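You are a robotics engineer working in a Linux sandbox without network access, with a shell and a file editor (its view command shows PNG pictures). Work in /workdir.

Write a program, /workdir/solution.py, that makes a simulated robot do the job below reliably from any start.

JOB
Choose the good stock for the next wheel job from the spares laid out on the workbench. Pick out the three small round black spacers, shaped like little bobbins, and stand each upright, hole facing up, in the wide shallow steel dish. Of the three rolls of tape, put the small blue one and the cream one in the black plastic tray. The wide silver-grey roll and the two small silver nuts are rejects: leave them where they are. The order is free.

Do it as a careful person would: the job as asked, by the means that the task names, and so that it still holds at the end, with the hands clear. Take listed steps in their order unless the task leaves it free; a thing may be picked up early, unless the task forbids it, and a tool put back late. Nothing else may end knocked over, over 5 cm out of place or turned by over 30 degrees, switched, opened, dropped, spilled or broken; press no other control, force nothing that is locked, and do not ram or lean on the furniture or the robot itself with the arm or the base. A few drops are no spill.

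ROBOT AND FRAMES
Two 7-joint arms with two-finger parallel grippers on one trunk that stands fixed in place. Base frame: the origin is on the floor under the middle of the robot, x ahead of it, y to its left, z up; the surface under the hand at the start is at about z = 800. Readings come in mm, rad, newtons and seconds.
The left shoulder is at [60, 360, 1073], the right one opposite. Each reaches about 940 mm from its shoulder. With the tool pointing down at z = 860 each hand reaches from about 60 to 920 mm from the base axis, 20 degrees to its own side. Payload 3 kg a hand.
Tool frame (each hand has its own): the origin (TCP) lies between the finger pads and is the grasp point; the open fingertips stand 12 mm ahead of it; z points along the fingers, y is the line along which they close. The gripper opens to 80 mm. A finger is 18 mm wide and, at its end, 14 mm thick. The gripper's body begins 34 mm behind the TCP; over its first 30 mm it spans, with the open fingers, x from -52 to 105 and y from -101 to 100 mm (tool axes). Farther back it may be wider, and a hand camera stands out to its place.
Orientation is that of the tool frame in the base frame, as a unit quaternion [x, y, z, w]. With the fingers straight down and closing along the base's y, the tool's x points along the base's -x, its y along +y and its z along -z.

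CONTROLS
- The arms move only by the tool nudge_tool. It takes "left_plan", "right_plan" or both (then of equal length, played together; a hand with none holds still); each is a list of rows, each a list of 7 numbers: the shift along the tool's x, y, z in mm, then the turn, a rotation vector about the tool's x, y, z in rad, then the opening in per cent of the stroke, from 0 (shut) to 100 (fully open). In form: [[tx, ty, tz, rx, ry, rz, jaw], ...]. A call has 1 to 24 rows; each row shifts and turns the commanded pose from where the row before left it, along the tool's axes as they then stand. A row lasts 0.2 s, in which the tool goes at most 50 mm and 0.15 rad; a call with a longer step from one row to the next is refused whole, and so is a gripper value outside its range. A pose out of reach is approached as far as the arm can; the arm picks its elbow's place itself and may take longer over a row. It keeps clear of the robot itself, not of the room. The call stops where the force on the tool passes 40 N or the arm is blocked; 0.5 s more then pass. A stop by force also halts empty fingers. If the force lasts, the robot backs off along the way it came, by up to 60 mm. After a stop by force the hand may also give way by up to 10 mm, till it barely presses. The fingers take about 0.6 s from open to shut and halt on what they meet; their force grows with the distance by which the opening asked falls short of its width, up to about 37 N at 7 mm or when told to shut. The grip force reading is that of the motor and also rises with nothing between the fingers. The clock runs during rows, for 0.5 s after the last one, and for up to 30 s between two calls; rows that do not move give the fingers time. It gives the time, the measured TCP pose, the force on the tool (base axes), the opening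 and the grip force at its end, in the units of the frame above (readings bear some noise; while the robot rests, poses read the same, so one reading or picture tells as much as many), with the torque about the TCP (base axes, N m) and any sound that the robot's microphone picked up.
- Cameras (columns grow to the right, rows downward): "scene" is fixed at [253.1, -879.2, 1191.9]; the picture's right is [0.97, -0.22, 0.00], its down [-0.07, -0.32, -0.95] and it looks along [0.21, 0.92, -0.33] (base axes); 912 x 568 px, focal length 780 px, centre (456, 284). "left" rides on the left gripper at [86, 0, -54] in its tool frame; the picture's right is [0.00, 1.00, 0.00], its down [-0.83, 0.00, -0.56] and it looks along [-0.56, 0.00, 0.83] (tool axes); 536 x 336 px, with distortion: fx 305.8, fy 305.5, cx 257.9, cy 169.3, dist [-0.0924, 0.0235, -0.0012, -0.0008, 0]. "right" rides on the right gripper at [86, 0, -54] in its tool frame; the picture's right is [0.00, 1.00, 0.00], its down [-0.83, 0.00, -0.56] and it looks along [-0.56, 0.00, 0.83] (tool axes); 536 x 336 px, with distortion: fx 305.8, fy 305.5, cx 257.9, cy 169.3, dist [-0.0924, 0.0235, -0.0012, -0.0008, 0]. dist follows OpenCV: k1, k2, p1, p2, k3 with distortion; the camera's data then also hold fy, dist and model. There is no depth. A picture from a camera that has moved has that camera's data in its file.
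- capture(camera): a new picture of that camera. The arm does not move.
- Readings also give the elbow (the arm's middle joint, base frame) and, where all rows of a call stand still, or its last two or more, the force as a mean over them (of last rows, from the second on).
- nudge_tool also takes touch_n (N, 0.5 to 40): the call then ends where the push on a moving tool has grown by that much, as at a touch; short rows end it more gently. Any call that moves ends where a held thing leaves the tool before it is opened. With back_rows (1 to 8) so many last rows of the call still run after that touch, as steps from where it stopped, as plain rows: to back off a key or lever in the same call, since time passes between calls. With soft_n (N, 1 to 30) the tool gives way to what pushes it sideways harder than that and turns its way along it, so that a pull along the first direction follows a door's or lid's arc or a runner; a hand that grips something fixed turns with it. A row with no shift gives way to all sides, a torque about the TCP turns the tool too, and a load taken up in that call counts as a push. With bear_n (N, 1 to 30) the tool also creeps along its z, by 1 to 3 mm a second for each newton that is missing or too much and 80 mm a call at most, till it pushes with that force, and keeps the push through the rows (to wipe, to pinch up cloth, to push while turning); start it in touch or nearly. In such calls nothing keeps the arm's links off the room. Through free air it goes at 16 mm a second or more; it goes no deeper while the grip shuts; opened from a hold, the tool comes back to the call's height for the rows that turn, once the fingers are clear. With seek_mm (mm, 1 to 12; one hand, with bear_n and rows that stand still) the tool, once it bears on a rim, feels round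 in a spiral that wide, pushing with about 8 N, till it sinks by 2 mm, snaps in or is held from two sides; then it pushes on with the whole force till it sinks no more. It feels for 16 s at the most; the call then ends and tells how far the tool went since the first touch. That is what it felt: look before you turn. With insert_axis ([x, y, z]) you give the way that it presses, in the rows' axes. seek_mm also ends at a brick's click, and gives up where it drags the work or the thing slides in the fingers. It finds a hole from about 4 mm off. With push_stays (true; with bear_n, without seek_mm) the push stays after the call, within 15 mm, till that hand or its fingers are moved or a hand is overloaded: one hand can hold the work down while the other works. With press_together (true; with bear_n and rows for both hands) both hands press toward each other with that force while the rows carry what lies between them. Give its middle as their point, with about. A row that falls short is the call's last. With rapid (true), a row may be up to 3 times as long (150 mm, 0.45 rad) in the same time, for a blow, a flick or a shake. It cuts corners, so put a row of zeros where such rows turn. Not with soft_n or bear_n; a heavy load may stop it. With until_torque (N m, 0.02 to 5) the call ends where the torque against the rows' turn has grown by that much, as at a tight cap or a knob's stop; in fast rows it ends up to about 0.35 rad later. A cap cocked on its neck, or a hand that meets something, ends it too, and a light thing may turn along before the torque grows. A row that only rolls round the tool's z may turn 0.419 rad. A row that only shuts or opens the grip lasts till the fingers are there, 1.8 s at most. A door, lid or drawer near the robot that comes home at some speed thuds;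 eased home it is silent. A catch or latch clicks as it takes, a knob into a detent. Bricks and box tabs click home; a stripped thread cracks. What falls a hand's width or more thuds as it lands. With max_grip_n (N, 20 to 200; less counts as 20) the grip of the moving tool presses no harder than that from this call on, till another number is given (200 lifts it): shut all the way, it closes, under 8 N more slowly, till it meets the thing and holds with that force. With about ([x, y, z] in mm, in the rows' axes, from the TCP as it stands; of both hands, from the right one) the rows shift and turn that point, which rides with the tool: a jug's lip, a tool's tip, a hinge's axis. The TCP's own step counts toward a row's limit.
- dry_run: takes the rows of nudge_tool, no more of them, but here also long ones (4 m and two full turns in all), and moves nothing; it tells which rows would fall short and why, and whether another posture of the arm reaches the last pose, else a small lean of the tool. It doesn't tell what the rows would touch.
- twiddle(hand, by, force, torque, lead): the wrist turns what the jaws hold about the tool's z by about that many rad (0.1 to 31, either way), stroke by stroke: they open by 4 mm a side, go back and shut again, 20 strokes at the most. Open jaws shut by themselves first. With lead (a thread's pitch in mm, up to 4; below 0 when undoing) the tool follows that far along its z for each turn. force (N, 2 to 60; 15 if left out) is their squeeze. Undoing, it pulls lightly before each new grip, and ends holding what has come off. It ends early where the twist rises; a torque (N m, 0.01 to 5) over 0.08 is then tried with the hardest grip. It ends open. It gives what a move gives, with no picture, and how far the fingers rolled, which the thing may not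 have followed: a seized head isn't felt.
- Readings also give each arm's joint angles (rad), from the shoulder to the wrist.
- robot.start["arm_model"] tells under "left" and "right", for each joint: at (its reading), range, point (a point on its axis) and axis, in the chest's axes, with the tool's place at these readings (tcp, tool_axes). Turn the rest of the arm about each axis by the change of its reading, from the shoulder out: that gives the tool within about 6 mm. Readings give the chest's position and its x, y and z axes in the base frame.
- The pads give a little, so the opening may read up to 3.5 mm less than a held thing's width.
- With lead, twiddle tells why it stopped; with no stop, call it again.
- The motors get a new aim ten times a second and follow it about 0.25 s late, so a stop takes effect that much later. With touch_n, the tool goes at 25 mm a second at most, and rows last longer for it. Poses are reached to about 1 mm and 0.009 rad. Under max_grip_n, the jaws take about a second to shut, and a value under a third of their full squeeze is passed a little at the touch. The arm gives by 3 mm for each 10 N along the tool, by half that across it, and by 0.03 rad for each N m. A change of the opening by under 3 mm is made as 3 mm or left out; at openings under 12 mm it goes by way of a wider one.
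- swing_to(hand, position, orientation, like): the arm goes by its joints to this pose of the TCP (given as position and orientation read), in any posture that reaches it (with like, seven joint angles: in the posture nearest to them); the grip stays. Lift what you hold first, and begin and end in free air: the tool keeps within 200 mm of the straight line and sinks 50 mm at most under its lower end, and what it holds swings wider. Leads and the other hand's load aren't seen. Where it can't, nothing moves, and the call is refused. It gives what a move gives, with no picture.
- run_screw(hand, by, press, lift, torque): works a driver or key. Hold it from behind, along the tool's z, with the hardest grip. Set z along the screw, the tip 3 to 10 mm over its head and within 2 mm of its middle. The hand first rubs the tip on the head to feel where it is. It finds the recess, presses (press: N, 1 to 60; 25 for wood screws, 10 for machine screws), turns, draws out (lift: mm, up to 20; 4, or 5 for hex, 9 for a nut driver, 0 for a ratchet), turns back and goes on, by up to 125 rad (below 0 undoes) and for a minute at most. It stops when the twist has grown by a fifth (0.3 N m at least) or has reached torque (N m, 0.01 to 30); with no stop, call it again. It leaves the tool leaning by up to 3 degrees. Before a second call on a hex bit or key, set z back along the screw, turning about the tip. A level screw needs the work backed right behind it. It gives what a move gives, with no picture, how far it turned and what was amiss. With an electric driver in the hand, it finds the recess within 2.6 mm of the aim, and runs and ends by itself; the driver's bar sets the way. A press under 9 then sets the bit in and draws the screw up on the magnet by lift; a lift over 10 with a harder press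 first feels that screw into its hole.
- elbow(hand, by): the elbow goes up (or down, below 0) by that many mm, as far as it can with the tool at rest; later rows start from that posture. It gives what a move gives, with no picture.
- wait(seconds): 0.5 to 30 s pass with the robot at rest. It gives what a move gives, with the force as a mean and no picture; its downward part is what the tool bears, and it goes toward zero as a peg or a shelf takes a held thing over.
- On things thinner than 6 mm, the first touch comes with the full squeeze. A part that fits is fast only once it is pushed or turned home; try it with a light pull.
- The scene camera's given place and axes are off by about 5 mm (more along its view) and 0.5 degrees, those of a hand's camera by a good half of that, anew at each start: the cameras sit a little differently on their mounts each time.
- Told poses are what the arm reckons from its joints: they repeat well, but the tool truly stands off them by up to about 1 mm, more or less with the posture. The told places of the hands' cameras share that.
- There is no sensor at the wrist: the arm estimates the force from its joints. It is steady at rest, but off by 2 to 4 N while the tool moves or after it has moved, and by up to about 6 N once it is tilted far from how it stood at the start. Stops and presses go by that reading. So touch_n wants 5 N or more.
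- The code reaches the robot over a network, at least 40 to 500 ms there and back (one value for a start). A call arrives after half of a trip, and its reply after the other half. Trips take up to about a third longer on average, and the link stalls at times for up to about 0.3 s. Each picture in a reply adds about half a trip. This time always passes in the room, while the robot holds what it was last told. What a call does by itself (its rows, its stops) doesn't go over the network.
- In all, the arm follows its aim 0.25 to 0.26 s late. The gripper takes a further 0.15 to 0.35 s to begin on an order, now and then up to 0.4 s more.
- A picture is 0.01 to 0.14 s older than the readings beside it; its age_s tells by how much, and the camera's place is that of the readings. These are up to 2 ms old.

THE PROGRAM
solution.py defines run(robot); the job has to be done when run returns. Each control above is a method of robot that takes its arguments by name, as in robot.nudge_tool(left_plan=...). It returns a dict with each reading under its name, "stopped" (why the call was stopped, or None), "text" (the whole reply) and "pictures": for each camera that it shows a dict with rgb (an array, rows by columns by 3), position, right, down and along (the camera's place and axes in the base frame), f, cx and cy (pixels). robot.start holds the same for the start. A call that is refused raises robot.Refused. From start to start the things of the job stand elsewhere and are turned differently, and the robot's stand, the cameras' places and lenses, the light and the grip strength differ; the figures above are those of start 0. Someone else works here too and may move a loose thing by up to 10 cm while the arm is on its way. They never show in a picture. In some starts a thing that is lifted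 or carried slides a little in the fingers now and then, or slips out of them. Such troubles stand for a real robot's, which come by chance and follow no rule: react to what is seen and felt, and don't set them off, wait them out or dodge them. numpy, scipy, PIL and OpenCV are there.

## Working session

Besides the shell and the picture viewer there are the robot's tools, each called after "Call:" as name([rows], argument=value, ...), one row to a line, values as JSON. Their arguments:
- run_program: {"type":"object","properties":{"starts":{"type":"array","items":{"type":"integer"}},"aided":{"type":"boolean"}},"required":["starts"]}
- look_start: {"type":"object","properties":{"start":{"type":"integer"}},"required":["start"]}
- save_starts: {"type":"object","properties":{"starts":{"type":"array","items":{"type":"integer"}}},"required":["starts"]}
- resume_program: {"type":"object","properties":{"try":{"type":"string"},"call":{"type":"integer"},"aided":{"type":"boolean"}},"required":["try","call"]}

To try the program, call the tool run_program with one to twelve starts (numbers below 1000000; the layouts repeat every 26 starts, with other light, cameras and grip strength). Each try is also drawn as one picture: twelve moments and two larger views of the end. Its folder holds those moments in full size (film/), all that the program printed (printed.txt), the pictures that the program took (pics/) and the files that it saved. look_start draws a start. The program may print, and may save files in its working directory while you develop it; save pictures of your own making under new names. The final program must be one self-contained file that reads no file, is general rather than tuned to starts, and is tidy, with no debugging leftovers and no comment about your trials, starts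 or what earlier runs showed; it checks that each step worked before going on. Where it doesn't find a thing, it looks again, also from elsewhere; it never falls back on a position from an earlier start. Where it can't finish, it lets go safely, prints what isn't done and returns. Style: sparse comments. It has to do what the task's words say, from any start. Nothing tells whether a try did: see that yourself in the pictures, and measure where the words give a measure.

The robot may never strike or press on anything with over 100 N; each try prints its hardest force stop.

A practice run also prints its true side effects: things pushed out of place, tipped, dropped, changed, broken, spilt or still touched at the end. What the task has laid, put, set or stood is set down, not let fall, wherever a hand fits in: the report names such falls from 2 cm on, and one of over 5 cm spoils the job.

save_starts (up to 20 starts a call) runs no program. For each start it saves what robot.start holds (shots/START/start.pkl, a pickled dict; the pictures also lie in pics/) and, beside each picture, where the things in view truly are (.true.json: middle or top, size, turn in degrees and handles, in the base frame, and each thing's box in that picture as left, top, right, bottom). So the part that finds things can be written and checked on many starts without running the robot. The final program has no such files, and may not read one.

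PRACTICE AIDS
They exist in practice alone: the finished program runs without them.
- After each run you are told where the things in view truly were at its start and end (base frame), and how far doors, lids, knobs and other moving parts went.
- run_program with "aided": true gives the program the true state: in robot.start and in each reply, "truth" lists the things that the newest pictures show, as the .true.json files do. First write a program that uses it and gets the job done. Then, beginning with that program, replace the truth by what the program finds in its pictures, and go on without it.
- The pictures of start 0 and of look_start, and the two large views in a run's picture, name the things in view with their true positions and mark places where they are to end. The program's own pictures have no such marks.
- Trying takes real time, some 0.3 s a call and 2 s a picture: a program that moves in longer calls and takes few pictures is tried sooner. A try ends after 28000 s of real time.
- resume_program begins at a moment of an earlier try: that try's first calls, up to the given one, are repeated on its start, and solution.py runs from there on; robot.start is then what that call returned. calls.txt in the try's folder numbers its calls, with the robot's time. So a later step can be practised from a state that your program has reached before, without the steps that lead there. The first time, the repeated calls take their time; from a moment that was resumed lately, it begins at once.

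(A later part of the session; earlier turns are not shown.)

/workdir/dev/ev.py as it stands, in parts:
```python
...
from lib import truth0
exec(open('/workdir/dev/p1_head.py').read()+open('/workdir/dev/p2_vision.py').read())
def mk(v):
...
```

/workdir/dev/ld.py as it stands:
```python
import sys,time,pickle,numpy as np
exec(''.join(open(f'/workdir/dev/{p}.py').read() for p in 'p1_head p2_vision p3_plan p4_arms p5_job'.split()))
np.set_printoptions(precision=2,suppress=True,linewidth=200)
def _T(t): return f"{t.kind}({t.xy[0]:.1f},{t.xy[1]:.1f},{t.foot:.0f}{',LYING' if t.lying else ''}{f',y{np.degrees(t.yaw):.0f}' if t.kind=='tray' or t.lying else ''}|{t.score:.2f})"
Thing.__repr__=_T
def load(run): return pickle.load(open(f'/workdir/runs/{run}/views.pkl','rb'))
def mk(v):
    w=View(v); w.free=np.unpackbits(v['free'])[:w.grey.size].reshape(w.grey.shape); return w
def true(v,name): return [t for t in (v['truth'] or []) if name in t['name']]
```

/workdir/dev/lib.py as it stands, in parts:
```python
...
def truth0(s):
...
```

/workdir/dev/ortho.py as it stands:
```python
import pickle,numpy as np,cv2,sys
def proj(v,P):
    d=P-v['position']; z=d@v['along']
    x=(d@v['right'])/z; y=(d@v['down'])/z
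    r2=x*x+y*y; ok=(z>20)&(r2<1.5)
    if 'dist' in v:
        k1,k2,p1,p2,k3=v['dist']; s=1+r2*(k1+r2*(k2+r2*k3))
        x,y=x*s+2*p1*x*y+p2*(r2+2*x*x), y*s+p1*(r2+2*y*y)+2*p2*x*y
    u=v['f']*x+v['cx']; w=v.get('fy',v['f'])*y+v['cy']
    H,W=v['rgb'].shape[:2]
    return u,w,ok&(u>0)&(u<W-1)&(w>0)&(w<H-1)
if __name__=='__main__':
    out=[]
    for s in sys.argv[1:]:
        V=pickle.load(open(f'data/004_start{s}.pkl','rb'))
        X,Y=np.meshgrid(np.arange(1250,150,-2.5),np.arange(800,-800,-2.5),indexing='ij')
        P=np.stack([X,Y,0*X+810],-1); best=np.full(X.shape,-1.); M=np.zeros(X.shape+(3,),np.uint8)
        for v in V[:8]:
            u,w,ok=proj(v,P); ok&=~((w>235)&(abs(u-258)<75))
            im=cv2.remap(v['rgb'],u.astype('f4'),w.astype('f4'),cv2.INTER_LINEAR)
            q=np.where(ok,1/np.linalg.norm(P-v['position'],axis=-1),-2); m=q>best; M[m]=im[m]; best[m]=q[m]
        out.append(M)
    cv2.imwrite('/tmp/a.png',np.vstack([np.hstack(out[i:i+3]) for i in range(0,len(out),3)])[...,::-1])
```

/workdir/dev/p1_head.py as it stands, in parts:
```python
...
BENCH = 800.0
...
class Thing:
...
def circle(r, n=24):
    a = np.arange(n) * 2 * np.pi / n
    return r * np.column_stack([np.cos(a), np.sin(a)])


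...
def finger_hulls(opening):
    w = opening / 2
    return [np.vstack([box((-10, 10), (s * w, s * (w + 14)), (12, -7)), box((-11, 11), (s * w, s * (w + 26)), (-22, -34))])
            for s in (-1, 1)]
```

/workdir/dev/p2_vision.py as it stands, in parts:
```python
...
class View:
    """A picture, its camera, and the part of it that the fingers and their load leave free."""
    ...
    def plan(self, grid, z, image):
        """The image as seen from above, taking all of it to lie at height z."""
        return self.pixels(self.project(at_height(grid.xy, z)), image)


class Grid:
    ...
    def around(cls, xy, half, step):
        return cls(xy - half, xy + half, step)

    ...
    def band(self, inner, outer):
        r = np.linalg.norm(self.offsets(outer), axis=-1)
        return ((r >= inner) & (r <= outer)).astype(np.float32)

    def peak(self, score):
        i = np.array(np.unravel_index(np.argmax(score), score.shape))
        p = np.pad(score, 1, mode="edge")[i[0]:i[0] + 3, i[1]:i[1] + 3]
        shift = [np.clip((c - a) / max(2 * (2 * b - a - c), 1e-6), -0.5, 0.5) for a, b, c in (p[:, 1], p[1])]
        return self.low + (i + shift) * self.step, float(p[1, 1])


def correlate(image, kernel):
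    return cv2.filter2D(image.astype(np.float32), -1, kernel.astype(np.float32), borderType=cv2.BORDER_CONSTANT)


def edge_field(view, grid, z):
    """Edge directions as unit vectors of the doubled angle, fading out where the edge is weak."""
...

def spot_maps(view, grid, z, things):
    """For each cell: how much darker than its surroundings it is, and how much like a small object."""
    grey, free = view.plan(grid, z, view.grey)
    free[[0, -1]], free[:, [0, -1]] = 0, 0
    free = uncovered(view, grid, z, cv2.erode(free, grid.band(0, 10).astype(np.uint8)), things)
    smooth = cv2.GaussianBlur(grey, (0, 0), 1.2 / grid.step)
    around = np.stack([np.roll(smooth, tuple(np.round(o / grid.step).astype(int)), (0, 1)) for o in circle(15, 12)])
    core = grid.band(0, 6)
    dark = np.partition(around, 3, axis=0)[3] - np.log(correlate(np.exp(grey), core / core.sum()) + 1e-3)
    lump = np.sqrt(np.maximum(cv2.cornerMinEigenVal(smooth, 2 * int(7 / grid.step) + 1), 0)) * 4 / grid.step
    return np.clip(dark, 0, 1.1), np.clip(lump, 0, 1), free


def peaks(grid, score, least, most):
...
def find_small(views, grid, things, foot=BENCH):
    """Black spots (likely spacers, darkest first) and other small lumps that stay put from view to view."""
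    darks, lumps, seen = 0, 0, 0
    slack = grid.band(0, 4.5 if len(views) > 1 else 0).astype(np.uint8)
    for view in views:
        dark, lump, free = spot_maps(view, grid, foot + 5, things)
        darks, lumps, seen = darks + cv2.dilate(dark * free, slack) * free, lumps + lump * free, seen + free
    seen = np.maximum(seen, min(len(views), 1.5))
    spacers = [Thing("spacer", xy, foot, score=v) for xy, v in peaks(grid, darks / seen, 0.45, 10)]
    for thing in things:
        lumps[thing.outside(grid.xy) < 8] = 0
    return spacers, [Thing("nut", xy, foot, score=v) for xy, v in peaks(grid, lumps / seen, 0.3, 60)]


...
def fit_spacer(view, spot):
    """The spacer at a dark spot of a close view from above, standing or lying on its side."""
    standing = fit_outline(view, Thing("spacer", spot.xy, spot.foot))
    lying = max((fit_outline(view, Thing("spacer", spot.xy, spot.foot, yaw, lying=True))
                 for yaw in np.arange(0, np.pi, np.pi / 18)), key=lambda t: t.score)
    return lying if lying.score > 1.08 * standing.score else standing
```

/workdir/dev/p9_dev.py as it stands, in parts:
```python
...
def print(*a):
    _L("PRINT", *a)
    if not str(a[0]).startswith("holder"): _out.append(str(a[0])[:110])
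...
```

View /tmp/show.png

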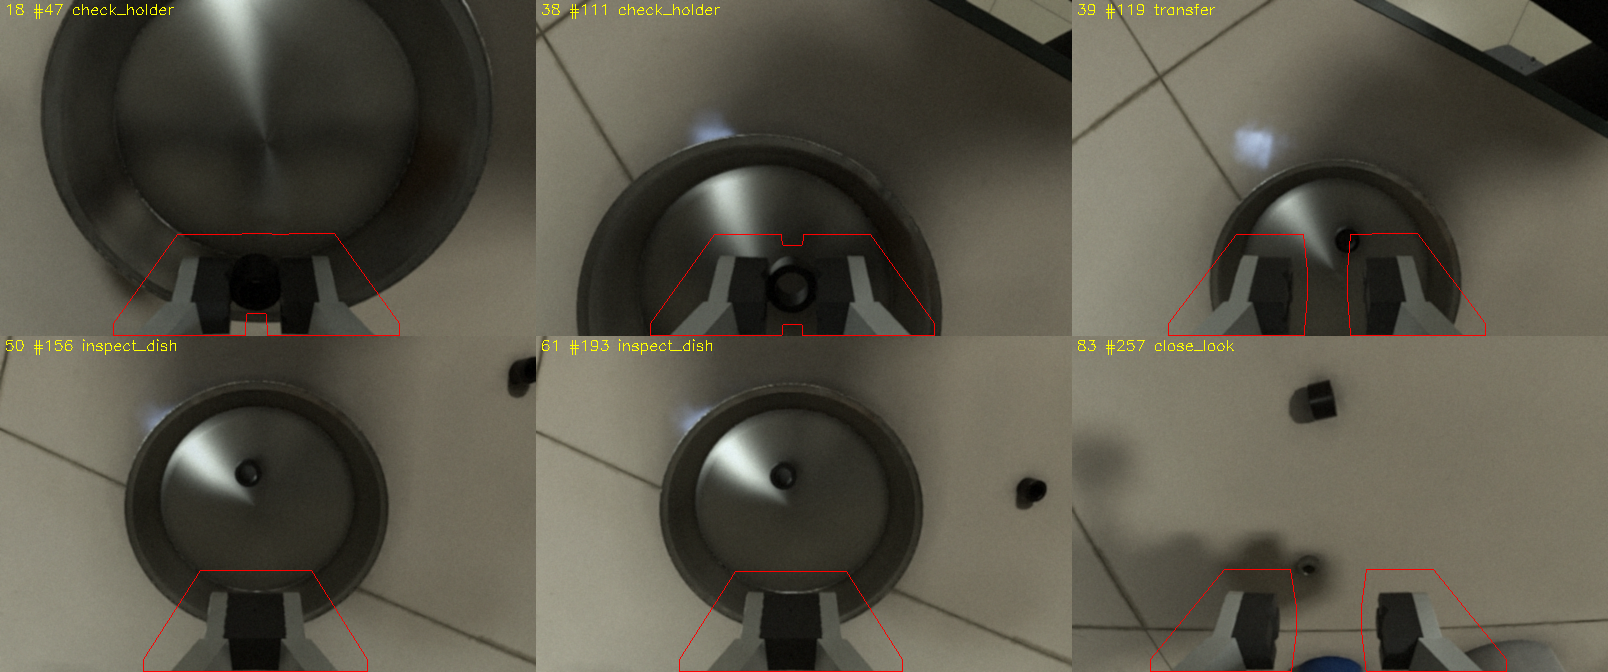

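```bash
cd /workdir && python3 - <<'E'
exec(open('/workdir/dev/ld.py').read())
from PIL import Image
V=load('006_start0'); V1=load('006_start1')
print(true(V1[9],'dish'), true(V1[5],'dish'))
sets=[([V[i] for i in (18,28,63)],(517,-343)),([V[i] for i in (38,41,52)],(517,-343)),([V[i] for i in (39,50,61)],(517,-343)),([V1[9]],true(V1[9],'dish')[0]['centre'][:2])]
hs=np.arange(0,56,1.);rs=np.arange(52,84,.5); ims=[]
for S,c in sets:
    M=0
    for v in S:
        w=mk(v); c=np.array(c,float)
        rows=[]
        for h in hs:
            g=Grid.around(c,90,1); C,Sn,free=edge_field(w,g,BENCH+h); o=g.xy-c; r=np.linalg.norm(o,axis=-1); an=2*np.arctan2(o[...,1],o[...,0]); e=C*np.cos(an)+Sn*np.sin(an)
            rows.append([(e*k).sum()/max((free*k).sum(),.3*k.sum()) for k in (np.exp(-.5*((r-R)/.8)**2) for R in rs)])
        M=M+np.array(rows)/len(S)
    im=cv2.resize(cv2.applyColorMap(np.uint8(np.clip(M[::-1],0,1)*255),cv2.COLORMAP_VIRIDIS)[...,::-1],None,fx=6,fy=8,interpolation=0).copy()
    for h in range(0,56,10): cv2.putText(im,f"-h{h}",(0,int((55-h+.9)*8)),0,.4,(255,255,255))
    for r in range(55,84,5): cv2.putText(im,f"|{r}",(int((r-52)*12),440),0,.4,(255,255,255))
    ims.append(im)
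Image.fromarray(np.hstack(ims)).save('/tmp/show.png')
E
```

```text
[{'name': 'dish', 'top': [937.0, -332.0, 814.0], 'size': [94.0, 94.0], 'yaw': -53.0}, {'name': 'parts dish', 'centre': [937.0, -332.0, 821.0], 'size': [150.0, 146.0, 42.0], 'yaw': -53.0, 'tilt': 0, 'foot_top_z': [800.0, 842.0]}] [{'name': 'dish', 'top': [937.0, -332.0, 814.0], 'size': [94.0, 94.0], 'yaw': -53.0}]Traceback (most recent call last):
  File "<stdin>", line 5, in <module>
KeyError: 'centre'
```

View /tmp/show.png

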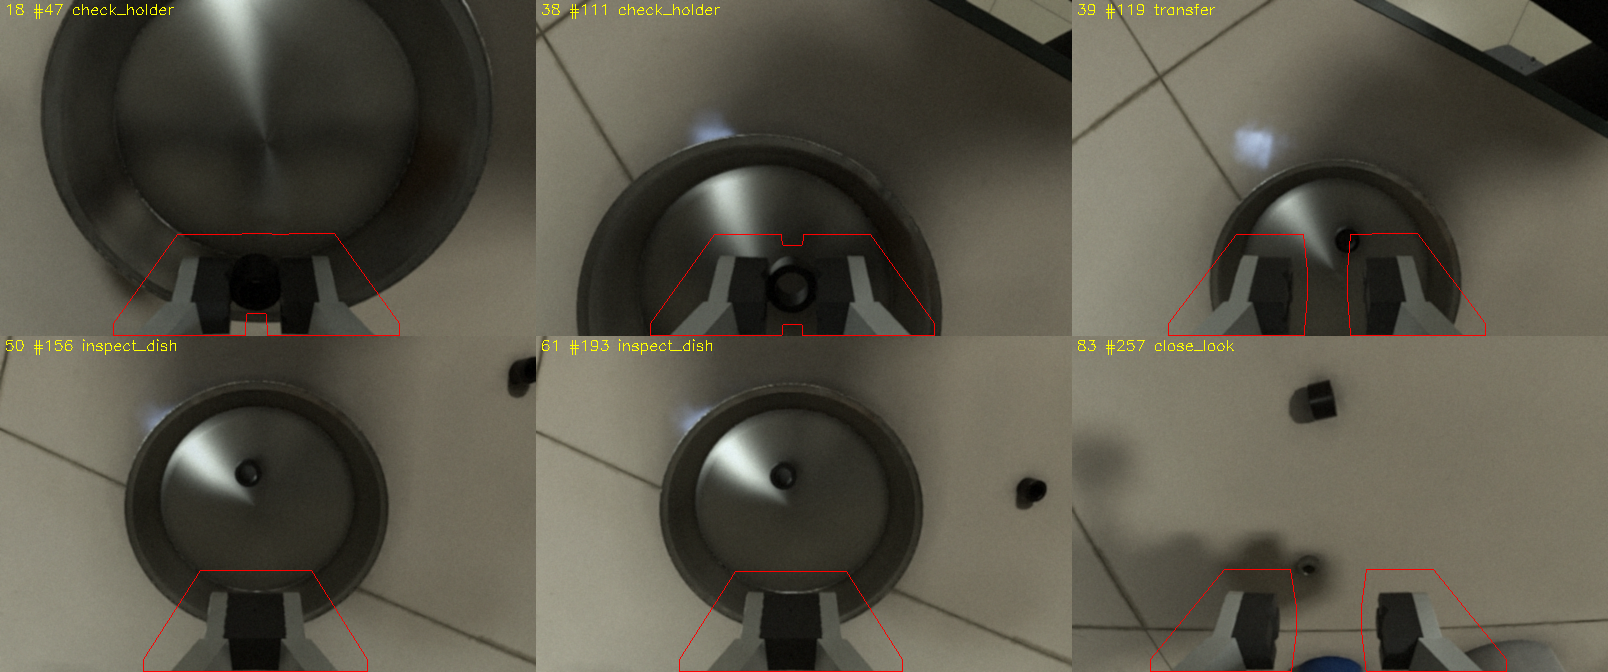

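```bash
cd /workdir && python3 - <<'E'
exec(open('/workdir/dev/ld.py').read())
from PIL import Image
V=load('006_start0'); V1=load('006_start1')
sets=[([V[i] for i in (18,28,63)],(517,-343)),([V[i] for i in (38,41,52)],(517,-343)),([V[i] for i in (39,50,61)],(517,-343)),([V1[9]],(937,-332))]
hs=np.arange(0,56,1.);rs=np.arange(52,84,.5); ims=[]
for S,c in sets:
    M=0
    for v in S:
        w=mk(v); c=np.array(c,float)
        rows=[]
        for h in hs:
            g=Grid.around(c,90,1); C,Sn,free=edge_field(w,g,BENCH+h); o=g.xy-c; r=np.linalg.norm(o,axis=-1); an=2*np.arctan2(o[...,1],o[...,0]); e=C*np.cos(an)+Sn*np.sin(an)
            rows.append([(e*k).sum()/max((free*k).sum(),.3*k.sum()) for k in (np.exp(-.5*((r-R)/.8)**2) for R in rs)])
        M=M+np.array(rows)/len(S)
    im=cv2.resize(cv2.applyColorMap(np.uint8(np.clip(M[::-1],0,1)*255),cv2.COLORMAP_VIRIDIS)[...,::-1],None,fx=6,fy=8,interpolation=0).copy()
    for h in range(0,56,10): cv2.putText(im,f"-h{h}",(0,int((55-h+.9)*8)),0,.4,(255,255,255))
    for r in range(55,84,5): cv2.putText(im,f"|{r}",(int((r-52)*12),440),0,.4,(255,255,255))
    ims.append(im)
Image.fromarray(np.hstack(ims)).save('/tmp/plot.png')
E
```

```text
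(no output)
```

View /tmp/plot.png

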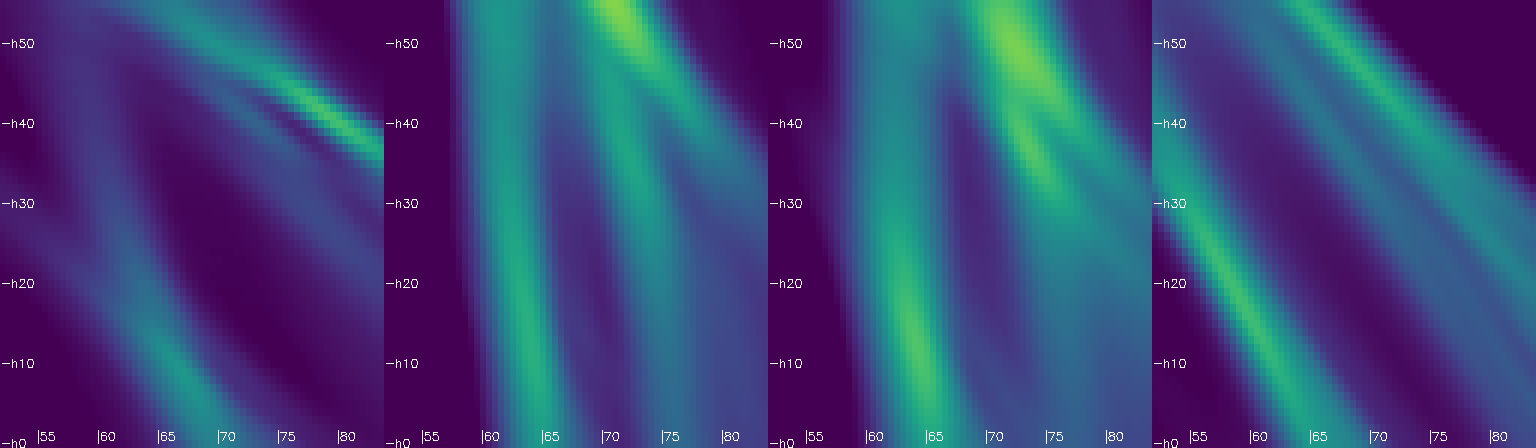

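```bash
cd /workdir && cat runs/006_start0/printed.txt | tail -5; cat dev/lib.py; python3 - <<'E'
from PIL import Image
import glob
fs=[sorted(glob.glob(f'shots/{s}/pics/*scene.png'))[0] for s in (1,3,5,7,11,12)]
ims=[Image.open(f).resize((684,426)) for f in fs]
M=Image.new('RGB',(684*2,426*3))
for i,im in enumerate(ims): M.paste(im,(684*(i%2),426*(i//2)))
M.save('/tmp/plot.png')
E
python3 - <<'E'
import sys; sys.path.insert(0,'/workdir/dev')
from lib import truth0
for s in range(13):
    T=truth0(s); print(s,{k:[tuple(int(x) for x in p) for p in v] for k,v in T.items() if k in('dish','tray','wooden chock') or 'wheel' in k})
E
```

```text
Looking again: the fingers missed the spacer / Looking again: the dish is no longer where it was / Looking again: the dish is no longer where it was / Looking again: the spacer did not meet the surface where it should / Looking again: the spacer did not meet the surface where it should / Looking again: the dish is no longer where it was / Looking again: stopped in row 12 (right hand): the held thing left the tool; the commanded pose is now the mea / Looking again: the fingers missed the spacer / Not done: 2 of the spacers not standing in the dish; blue tape not in the tray; cream tape not in the tray
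import pickle,json,numpy as np,cv2,glob
from ortho import proj
def truth0(s):
    seen={}
    for c in ('scene','left','right'):
        for t in json.load(open(f'/workdir/shots/{s%26}/pics/000_{c}.true.json'))['things']:
            seen[(t['name'],tuple(t.get('centre',t.get('top'))))]=t
    T={}
    for (n,c),t in seen.items(): T.setdefault(n,[]).append(np.array([c[0],c[1],t['yaw']]))
    if s%26==3: T['dish']=[np.array([468.,-397,0])]
    return T
0 {'dish': [(517, -343, -75)], 'tray': [(809, 244, 167)]}
1 {'dish': [(937, -332, -53)], 'tray': [(868, 304, -123)]}
2 {'dish': [(899, -432, 104)], 'tray': [(783, 314, -33)]}
3 {'tray': [(840, 288, 159)], 'wooden chock': [(717, -399, -94)], 'dish': [(468, -397, 0)]}
4 {'dish': [(858, -218, -124)], 'tray': [(644, 421, 0)]}
5 {'dish': [(826, -252, 12)], 'tray': [(797, 361, -78)]}
6 {'dish': [(933, -349, 132)], 'tray': [(844, 323, -32)]}
7 {'dish': [(723, -247, -2)], 'tray': [(698, 342, 123)]}
8 {'dish': [(874, -589, 51)], 'tray': [(809, 94, 151)]}
9 {'dish': [(884, -399, -74)], 'tray': [(789, 393, 141)]}
10 {'dish': [(737, -233, 125)], 'tray': [(715, 303, 129)]}
11 {'dish': [(919, -287, 65)], 'tray': [(770, 428, 127)]}
12 {'dish': [(897, -306, -36)], 'tray': [(980, 294, -55)]}
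```

View /tmp/plot.png

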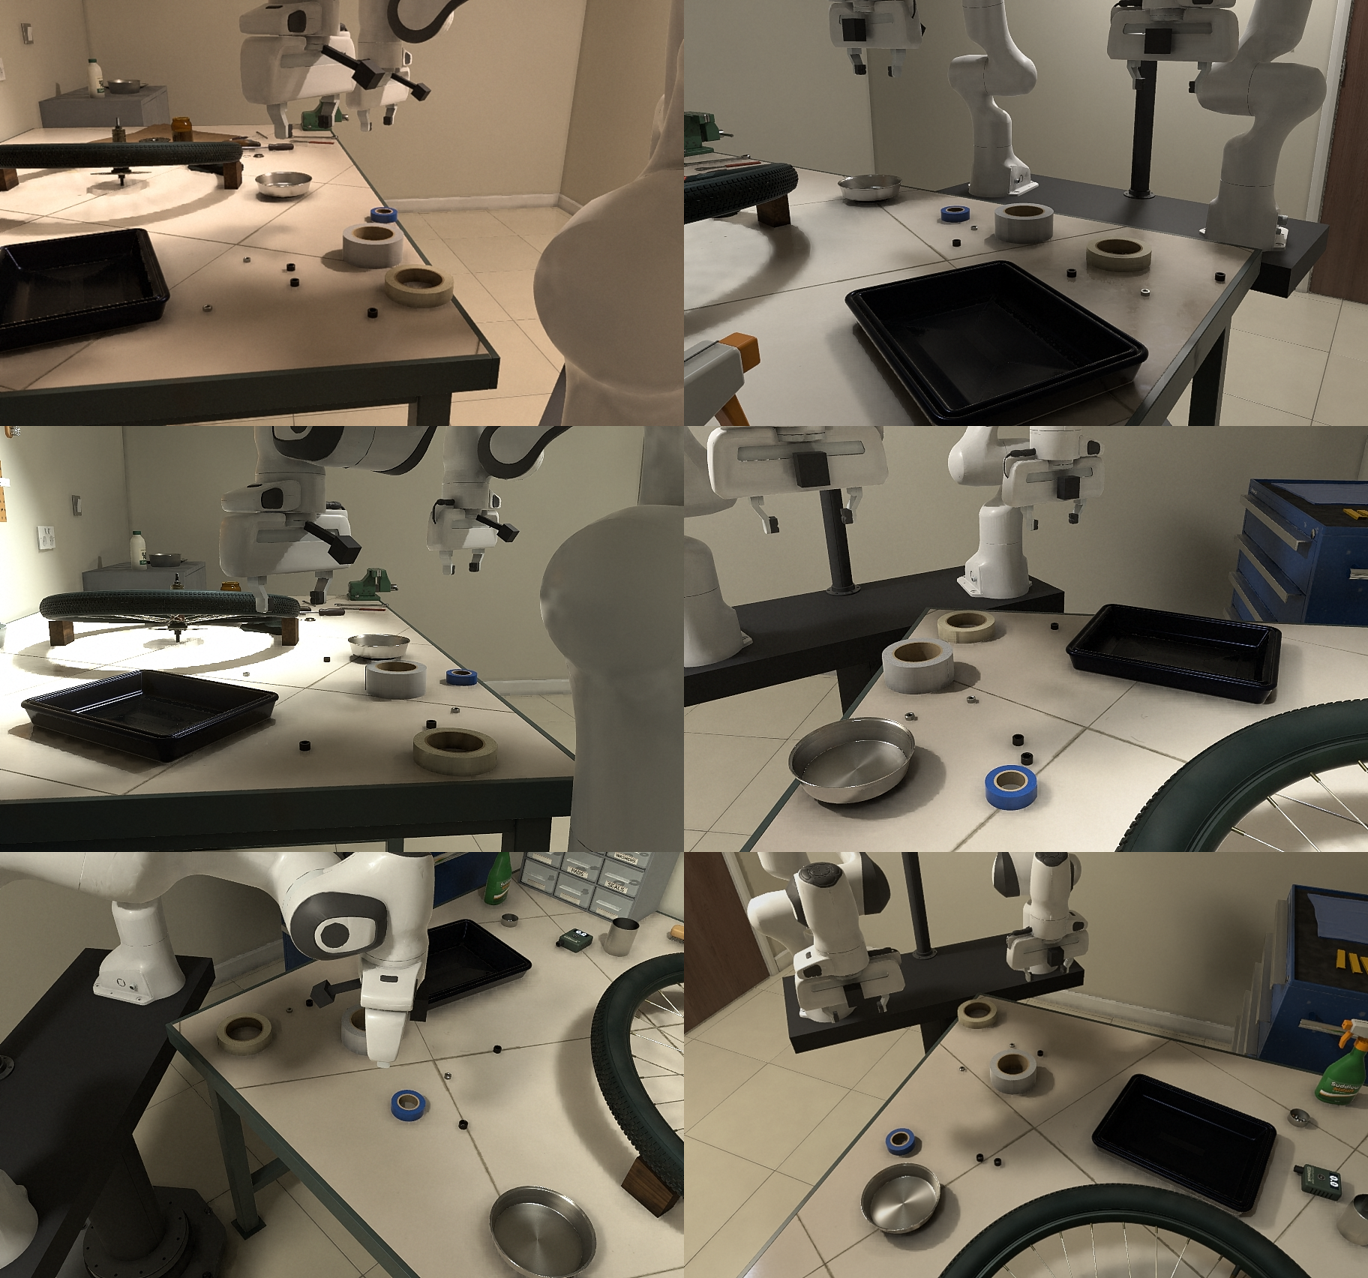

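```bash
cd /workdir && cat >> dev/ld.py <<'E'
def mk4(v):
    p,q,w=v['hands'][v['cam']]; R=Rotation.from_quat(q).as_matrix()
    return View(v,[np.array(p)+h@R.T for h in finger_hulls(w)])
def survey4(s): return [mk4(v) for v in pickle.load(open(f'/workdir/data/004_start{s}.pkl','rb'))[:8]]
E
python3 - <<'E'
exec(open('/workdir/dev/ld.py').read())
from PIL import Image
def darkmap(views,grid,z):
    dark,seen=0,0
    for view in views:
        value,free=view.plan(grid,z,view.log.max(2))
        limit=np.clip(np.percentile(view.grey[view.free>0],85)-0.9,np.log(36),np.log(80))
        dark,seen=dark+free*np.clip(0.5+(limit-value)/0.4,0,1),seen+free
    return (2*dark-seen)/np.maximum(seen,1)
ims=[]
for s in range(12):
    V=survey4(s); g=Grid((150,-1100),(1800,900),5); res=[]
    for z in (880,895,910):
        d=darkmap(V,g,z)
        for R in range(310,365,10):
            a,b=g.band(R-40,R),g.band(R+4,R+44); k=a/a.sum()
            n=(k.shape[0]-b.shape[0])//2; k=np.pad(k,-n)-b/b.sum()
            xy,v=g.peak(correlate(d,k)); res.append((round(v,2),z,R,xy.round()))
    res.sort(key=lambda r:-r[0]); print(s,res[:3])
    im=np.repeat(np.uint8(127+127*darkmap(V,g,895))[...,None],3,2); c=(res[0][3]-g.low)/5
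    cv2.circle(im,(int(c[1]),int(c[0])),res[0][2]//5,(255,0,0),1); ims.append(im[::-1,::-1])
Image.fromarray(np.vstack([np.hstack(ims[i:i+4]) for i in (0,4,8)])).save('/tmp/plot.png')
E
```

```text
0 [(0.51, 910, 310, array([ 982., -557.])), (0.49, 910, 320, array([ 994., -564.])), (0.48, 880, 310, array([ 992., -502.]))]
1 [(0.32, 880, 310, array([640., 185.])), (0.32, 880, 330, array([1029.,  447.])), (0.31, 880, 320, array([1014.,  447.]))]
2 [(0.39, 880, 310, array([557., 294.])), (0.34, 895, 310, array([549., 287.])), (0.32, 880, 320, array([551., 296.]))]
3 [(0.54, 880, 320, array([ 985., -389.])), (0.51, 880, 310, array([ 978., -397.])), (0.51, 880, 330, array([ 998., -382.]))]
4 [(0.34, 880, 310, array([442., 357.])), (0.34, 880, 330, array([417., 310.])), (0.34, 895, 320, array([422., 309.]))]
5 [(0.35, 880, 320, array([600., 335.])), (0.33, 895, 310, array([593., 329.])), (0.32, 880, 330, array([592., 336.]))]
6 [(0.3, 880, 310, array([591., 289.])), (0.27, 895, 310, array([594., 283.])), (0.26, 880, 320, array([673., 178.]))]
7 [(0.28, 880, 310, array([727., 444.])), (0.28, 880, 320, array([471., 851.])), (0.28, 880, 330, array([470., 864.]))]
8 [(0.36, 880, 360, array([579., 211.])), (0.34, 880, 340, array([613., 227.])), (0.34, 880, 350, array([579., 214.]))]
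9 [(0.41, 895, 310, array([602., 306.])), (0.4, 880, 310, array([611., 314.])), (0.38, 880, 320, array([609., 304.]))]
10 [(0.3, 880, 310, array([561., 231.])), (0.27, 880, 320, array([543., 239.])), (0.27, 895, 310, array([538., 244.]))]
11 [(0.33, 880, 310, array([869., 291.])), (0.33, 895, 330, array([881., 270.])), (0.33, 910, 320, array([871., 274.]))]
```

View /tmp/plot.png

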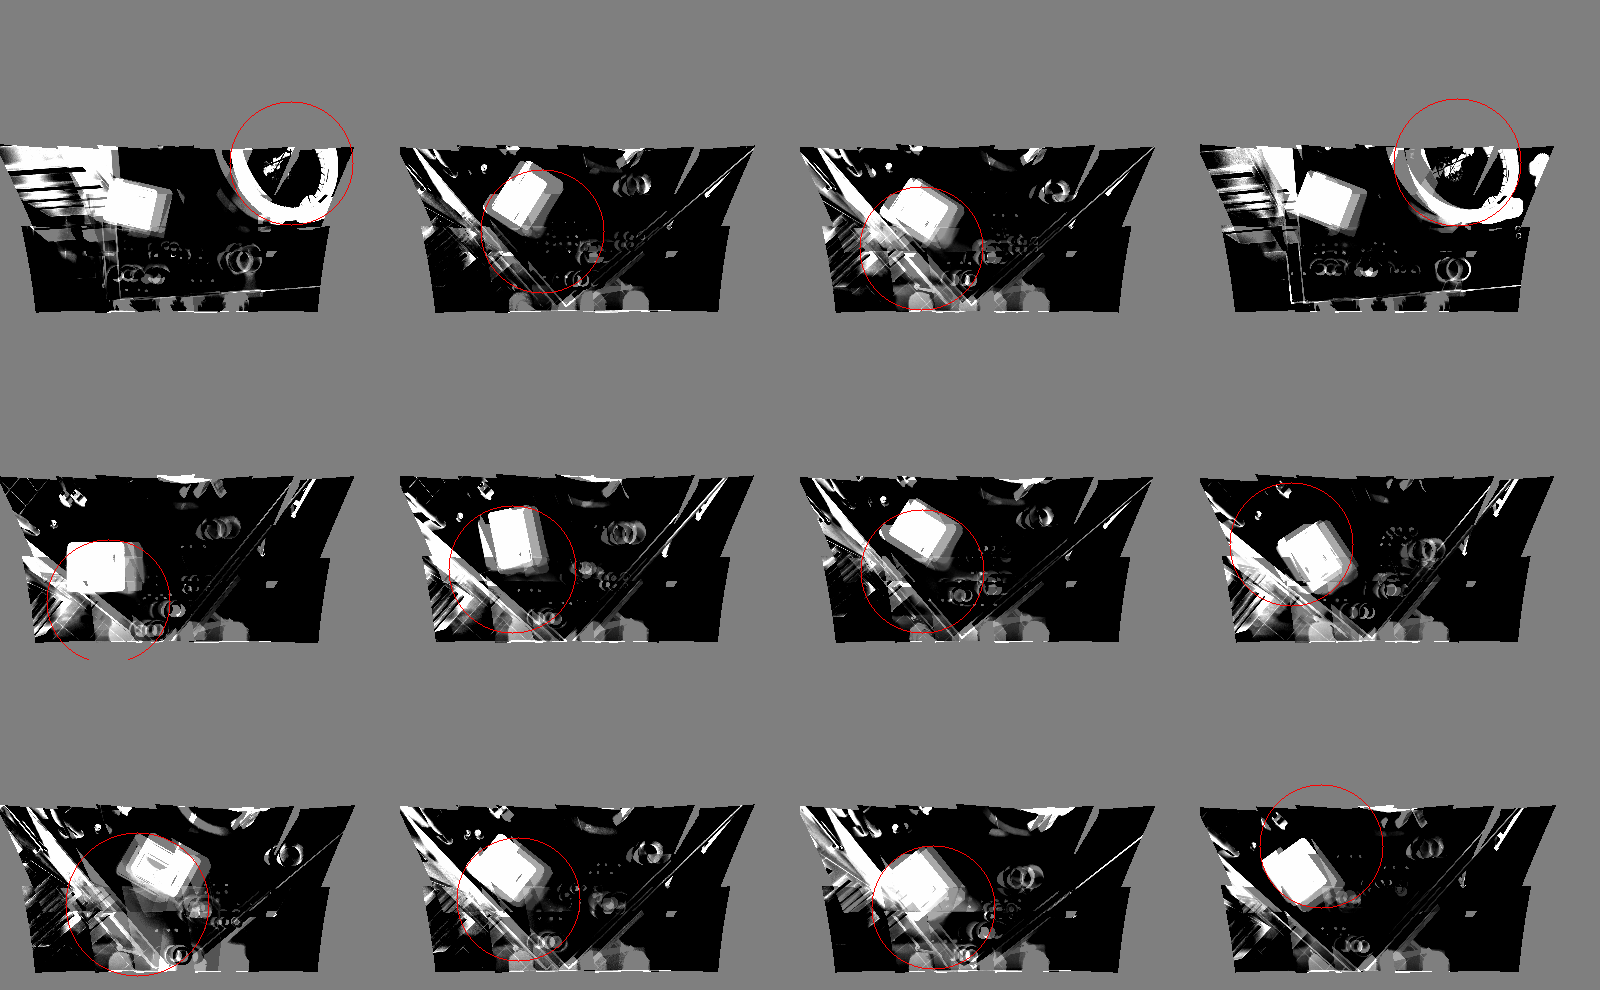

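```bash
cd /workdir && python3 - <<'E'
import re
p='dev/p2_vision.py'; s=open(p).read()
s=s.replace('''def spot_maps(view, grid, z, things):''','''def spot_maps(view, grid, z, things, core):''')
s=s.replace('''    core = grid.band(0, 6)
''','')
s=s.replace('''spot_maps(view, grid, foot + 5, things)''','''spot_maps(view, grid, foot + 5, things, grid.band(0, 6))''')
open(p,'w').write(s)
E
python3 - <<'E'
exec(open('/workdir/dev/ld.py').read())
V=load('006_start0')
def cands(w,xy,half,foot):
    g=Grid.around(xy,half,1)
    dark,_,free=spot_maps(w,g,foot+6,[],g.band(4,7))
    return [(Thing('spacer',p,foot,score=v)) for p,v in peaks(g,dark*free,0.15,8)]
for i in (39,50,61,72,82,18,38):
    w=mk(V[i]); c=np.array([517,-343.])
    print(i,[(round(s.score,2),fit_spacer(w,s)) for s in cands(w,c,80,814) if np.linalg.norm(s.xy-c)<62])
for i in (8,17,27,37,40,51,62,73,83,84):
    w=mk(V[i]); c=V[i]['pose'][:2]
    print(i,[(round(s.score,2),fit_spacer(w,s)) for s in cands(w,c,130,800)[:4]])
E
```

```text
39 []
50 [(0.51, spacer(491.5,-348.5,814|0.81))]
61 [(0.54, spacer(491.7,-348.5,814|0.81))]
72 [(0.53, spacer(492.0,-348.7,814|0.82))]
82 [(0.57, spacer(491.8,-348.4,814|0.85))]
18 [(0.17, spacer(574.7,-356.5,814|0.10)), (0.17, spacer(525.3,-347.2,814|0.16))]
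38 []
8 [(1.08, spacer(399.2,-113.6,800|0.78)), (0.41, spacer(310.9,-74.9,800,LYING,y90|0.21))]
17 [(1.08, spacer(387.3,-180.9,800|0.80)), (0.43, spacer(316.2,-134.9,800,LYING,y10|0.22)), (0.29, spacer(306.8,-186.3,800,LYING,y80|0.45)), (0.18, spacer(397.3,-182.8,800,LYING,y160|0.41))]
27 [(1.05, spacer(449.2,-224.3,800|0.88)), (0.28, spacer(522.8,-274.8,800,LYING,y100|0.33)), (0.25, spacer(453.2,-311.8,800,LYING,y60|0.27)), (0.2, spacer(542.5,-177.5,800|0.13))]
37 [(1.07, spacer(526.7,-173.0,800|0.90)), (0.44, spacer(531.0,-276.0,800,LYING,y90|0.40)), (0.28, spacer(564.7,-285.4,800,LYING,y70|0.45)), (0.22, spacer(537.5,-276.8,800,LYING,y90|0.37))]
40 [(1.06, spacer(542.2,-35.6,800|0.90)), (0.66, spacer(511.8,-81.9,800|0.56)), (0.16, spacer(626.6,-140.5,800|0.09))]
51 [(1.07, spacer(423.5,-175.1,800|0.87)), (0.45, spacer(312.2,-105.7,800,LYING,y10|0.24)), (0.45, spacer(310.2,-78.0,800,LYING,y10|0.25)), (0.42, spacer(312.4,-110.8,800,LYING,y10|0.26))]
62 [(1.06, spacer(499.8,-178.0,800|0.86)), (0.31, spacer(510.2,-88.2,800,LYING,y140|0.34))]
73 [(1.07, spacer(339.0,227.2,800|0.88)), (0.54, spacer(411.9,126.2,800,LYING,y150|0.31)), (0.46, spacer(287.2,231.7,800,LYING,y0|0.47)), (0.43, spacer(288.2,218.7,800,LYING,y0|0.48))]
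83 [(1.05, spacer(455.7,-177.3,800,LYING,y170|0.82)), (0.26, spacer(510.6,-82.5,800|0.30)), (0.15, spacer(467.2,-178.2,800,LYING,y80|0.18))]
84 [(1.05, spacer(455.8,-176.9,800,LYING,y170|0.83)), (0.33, spacer(511.0,-82.8,800|0.33)), (0.17, spacer(466.8,-178.7,800,LYING,y70|0.20))]
```

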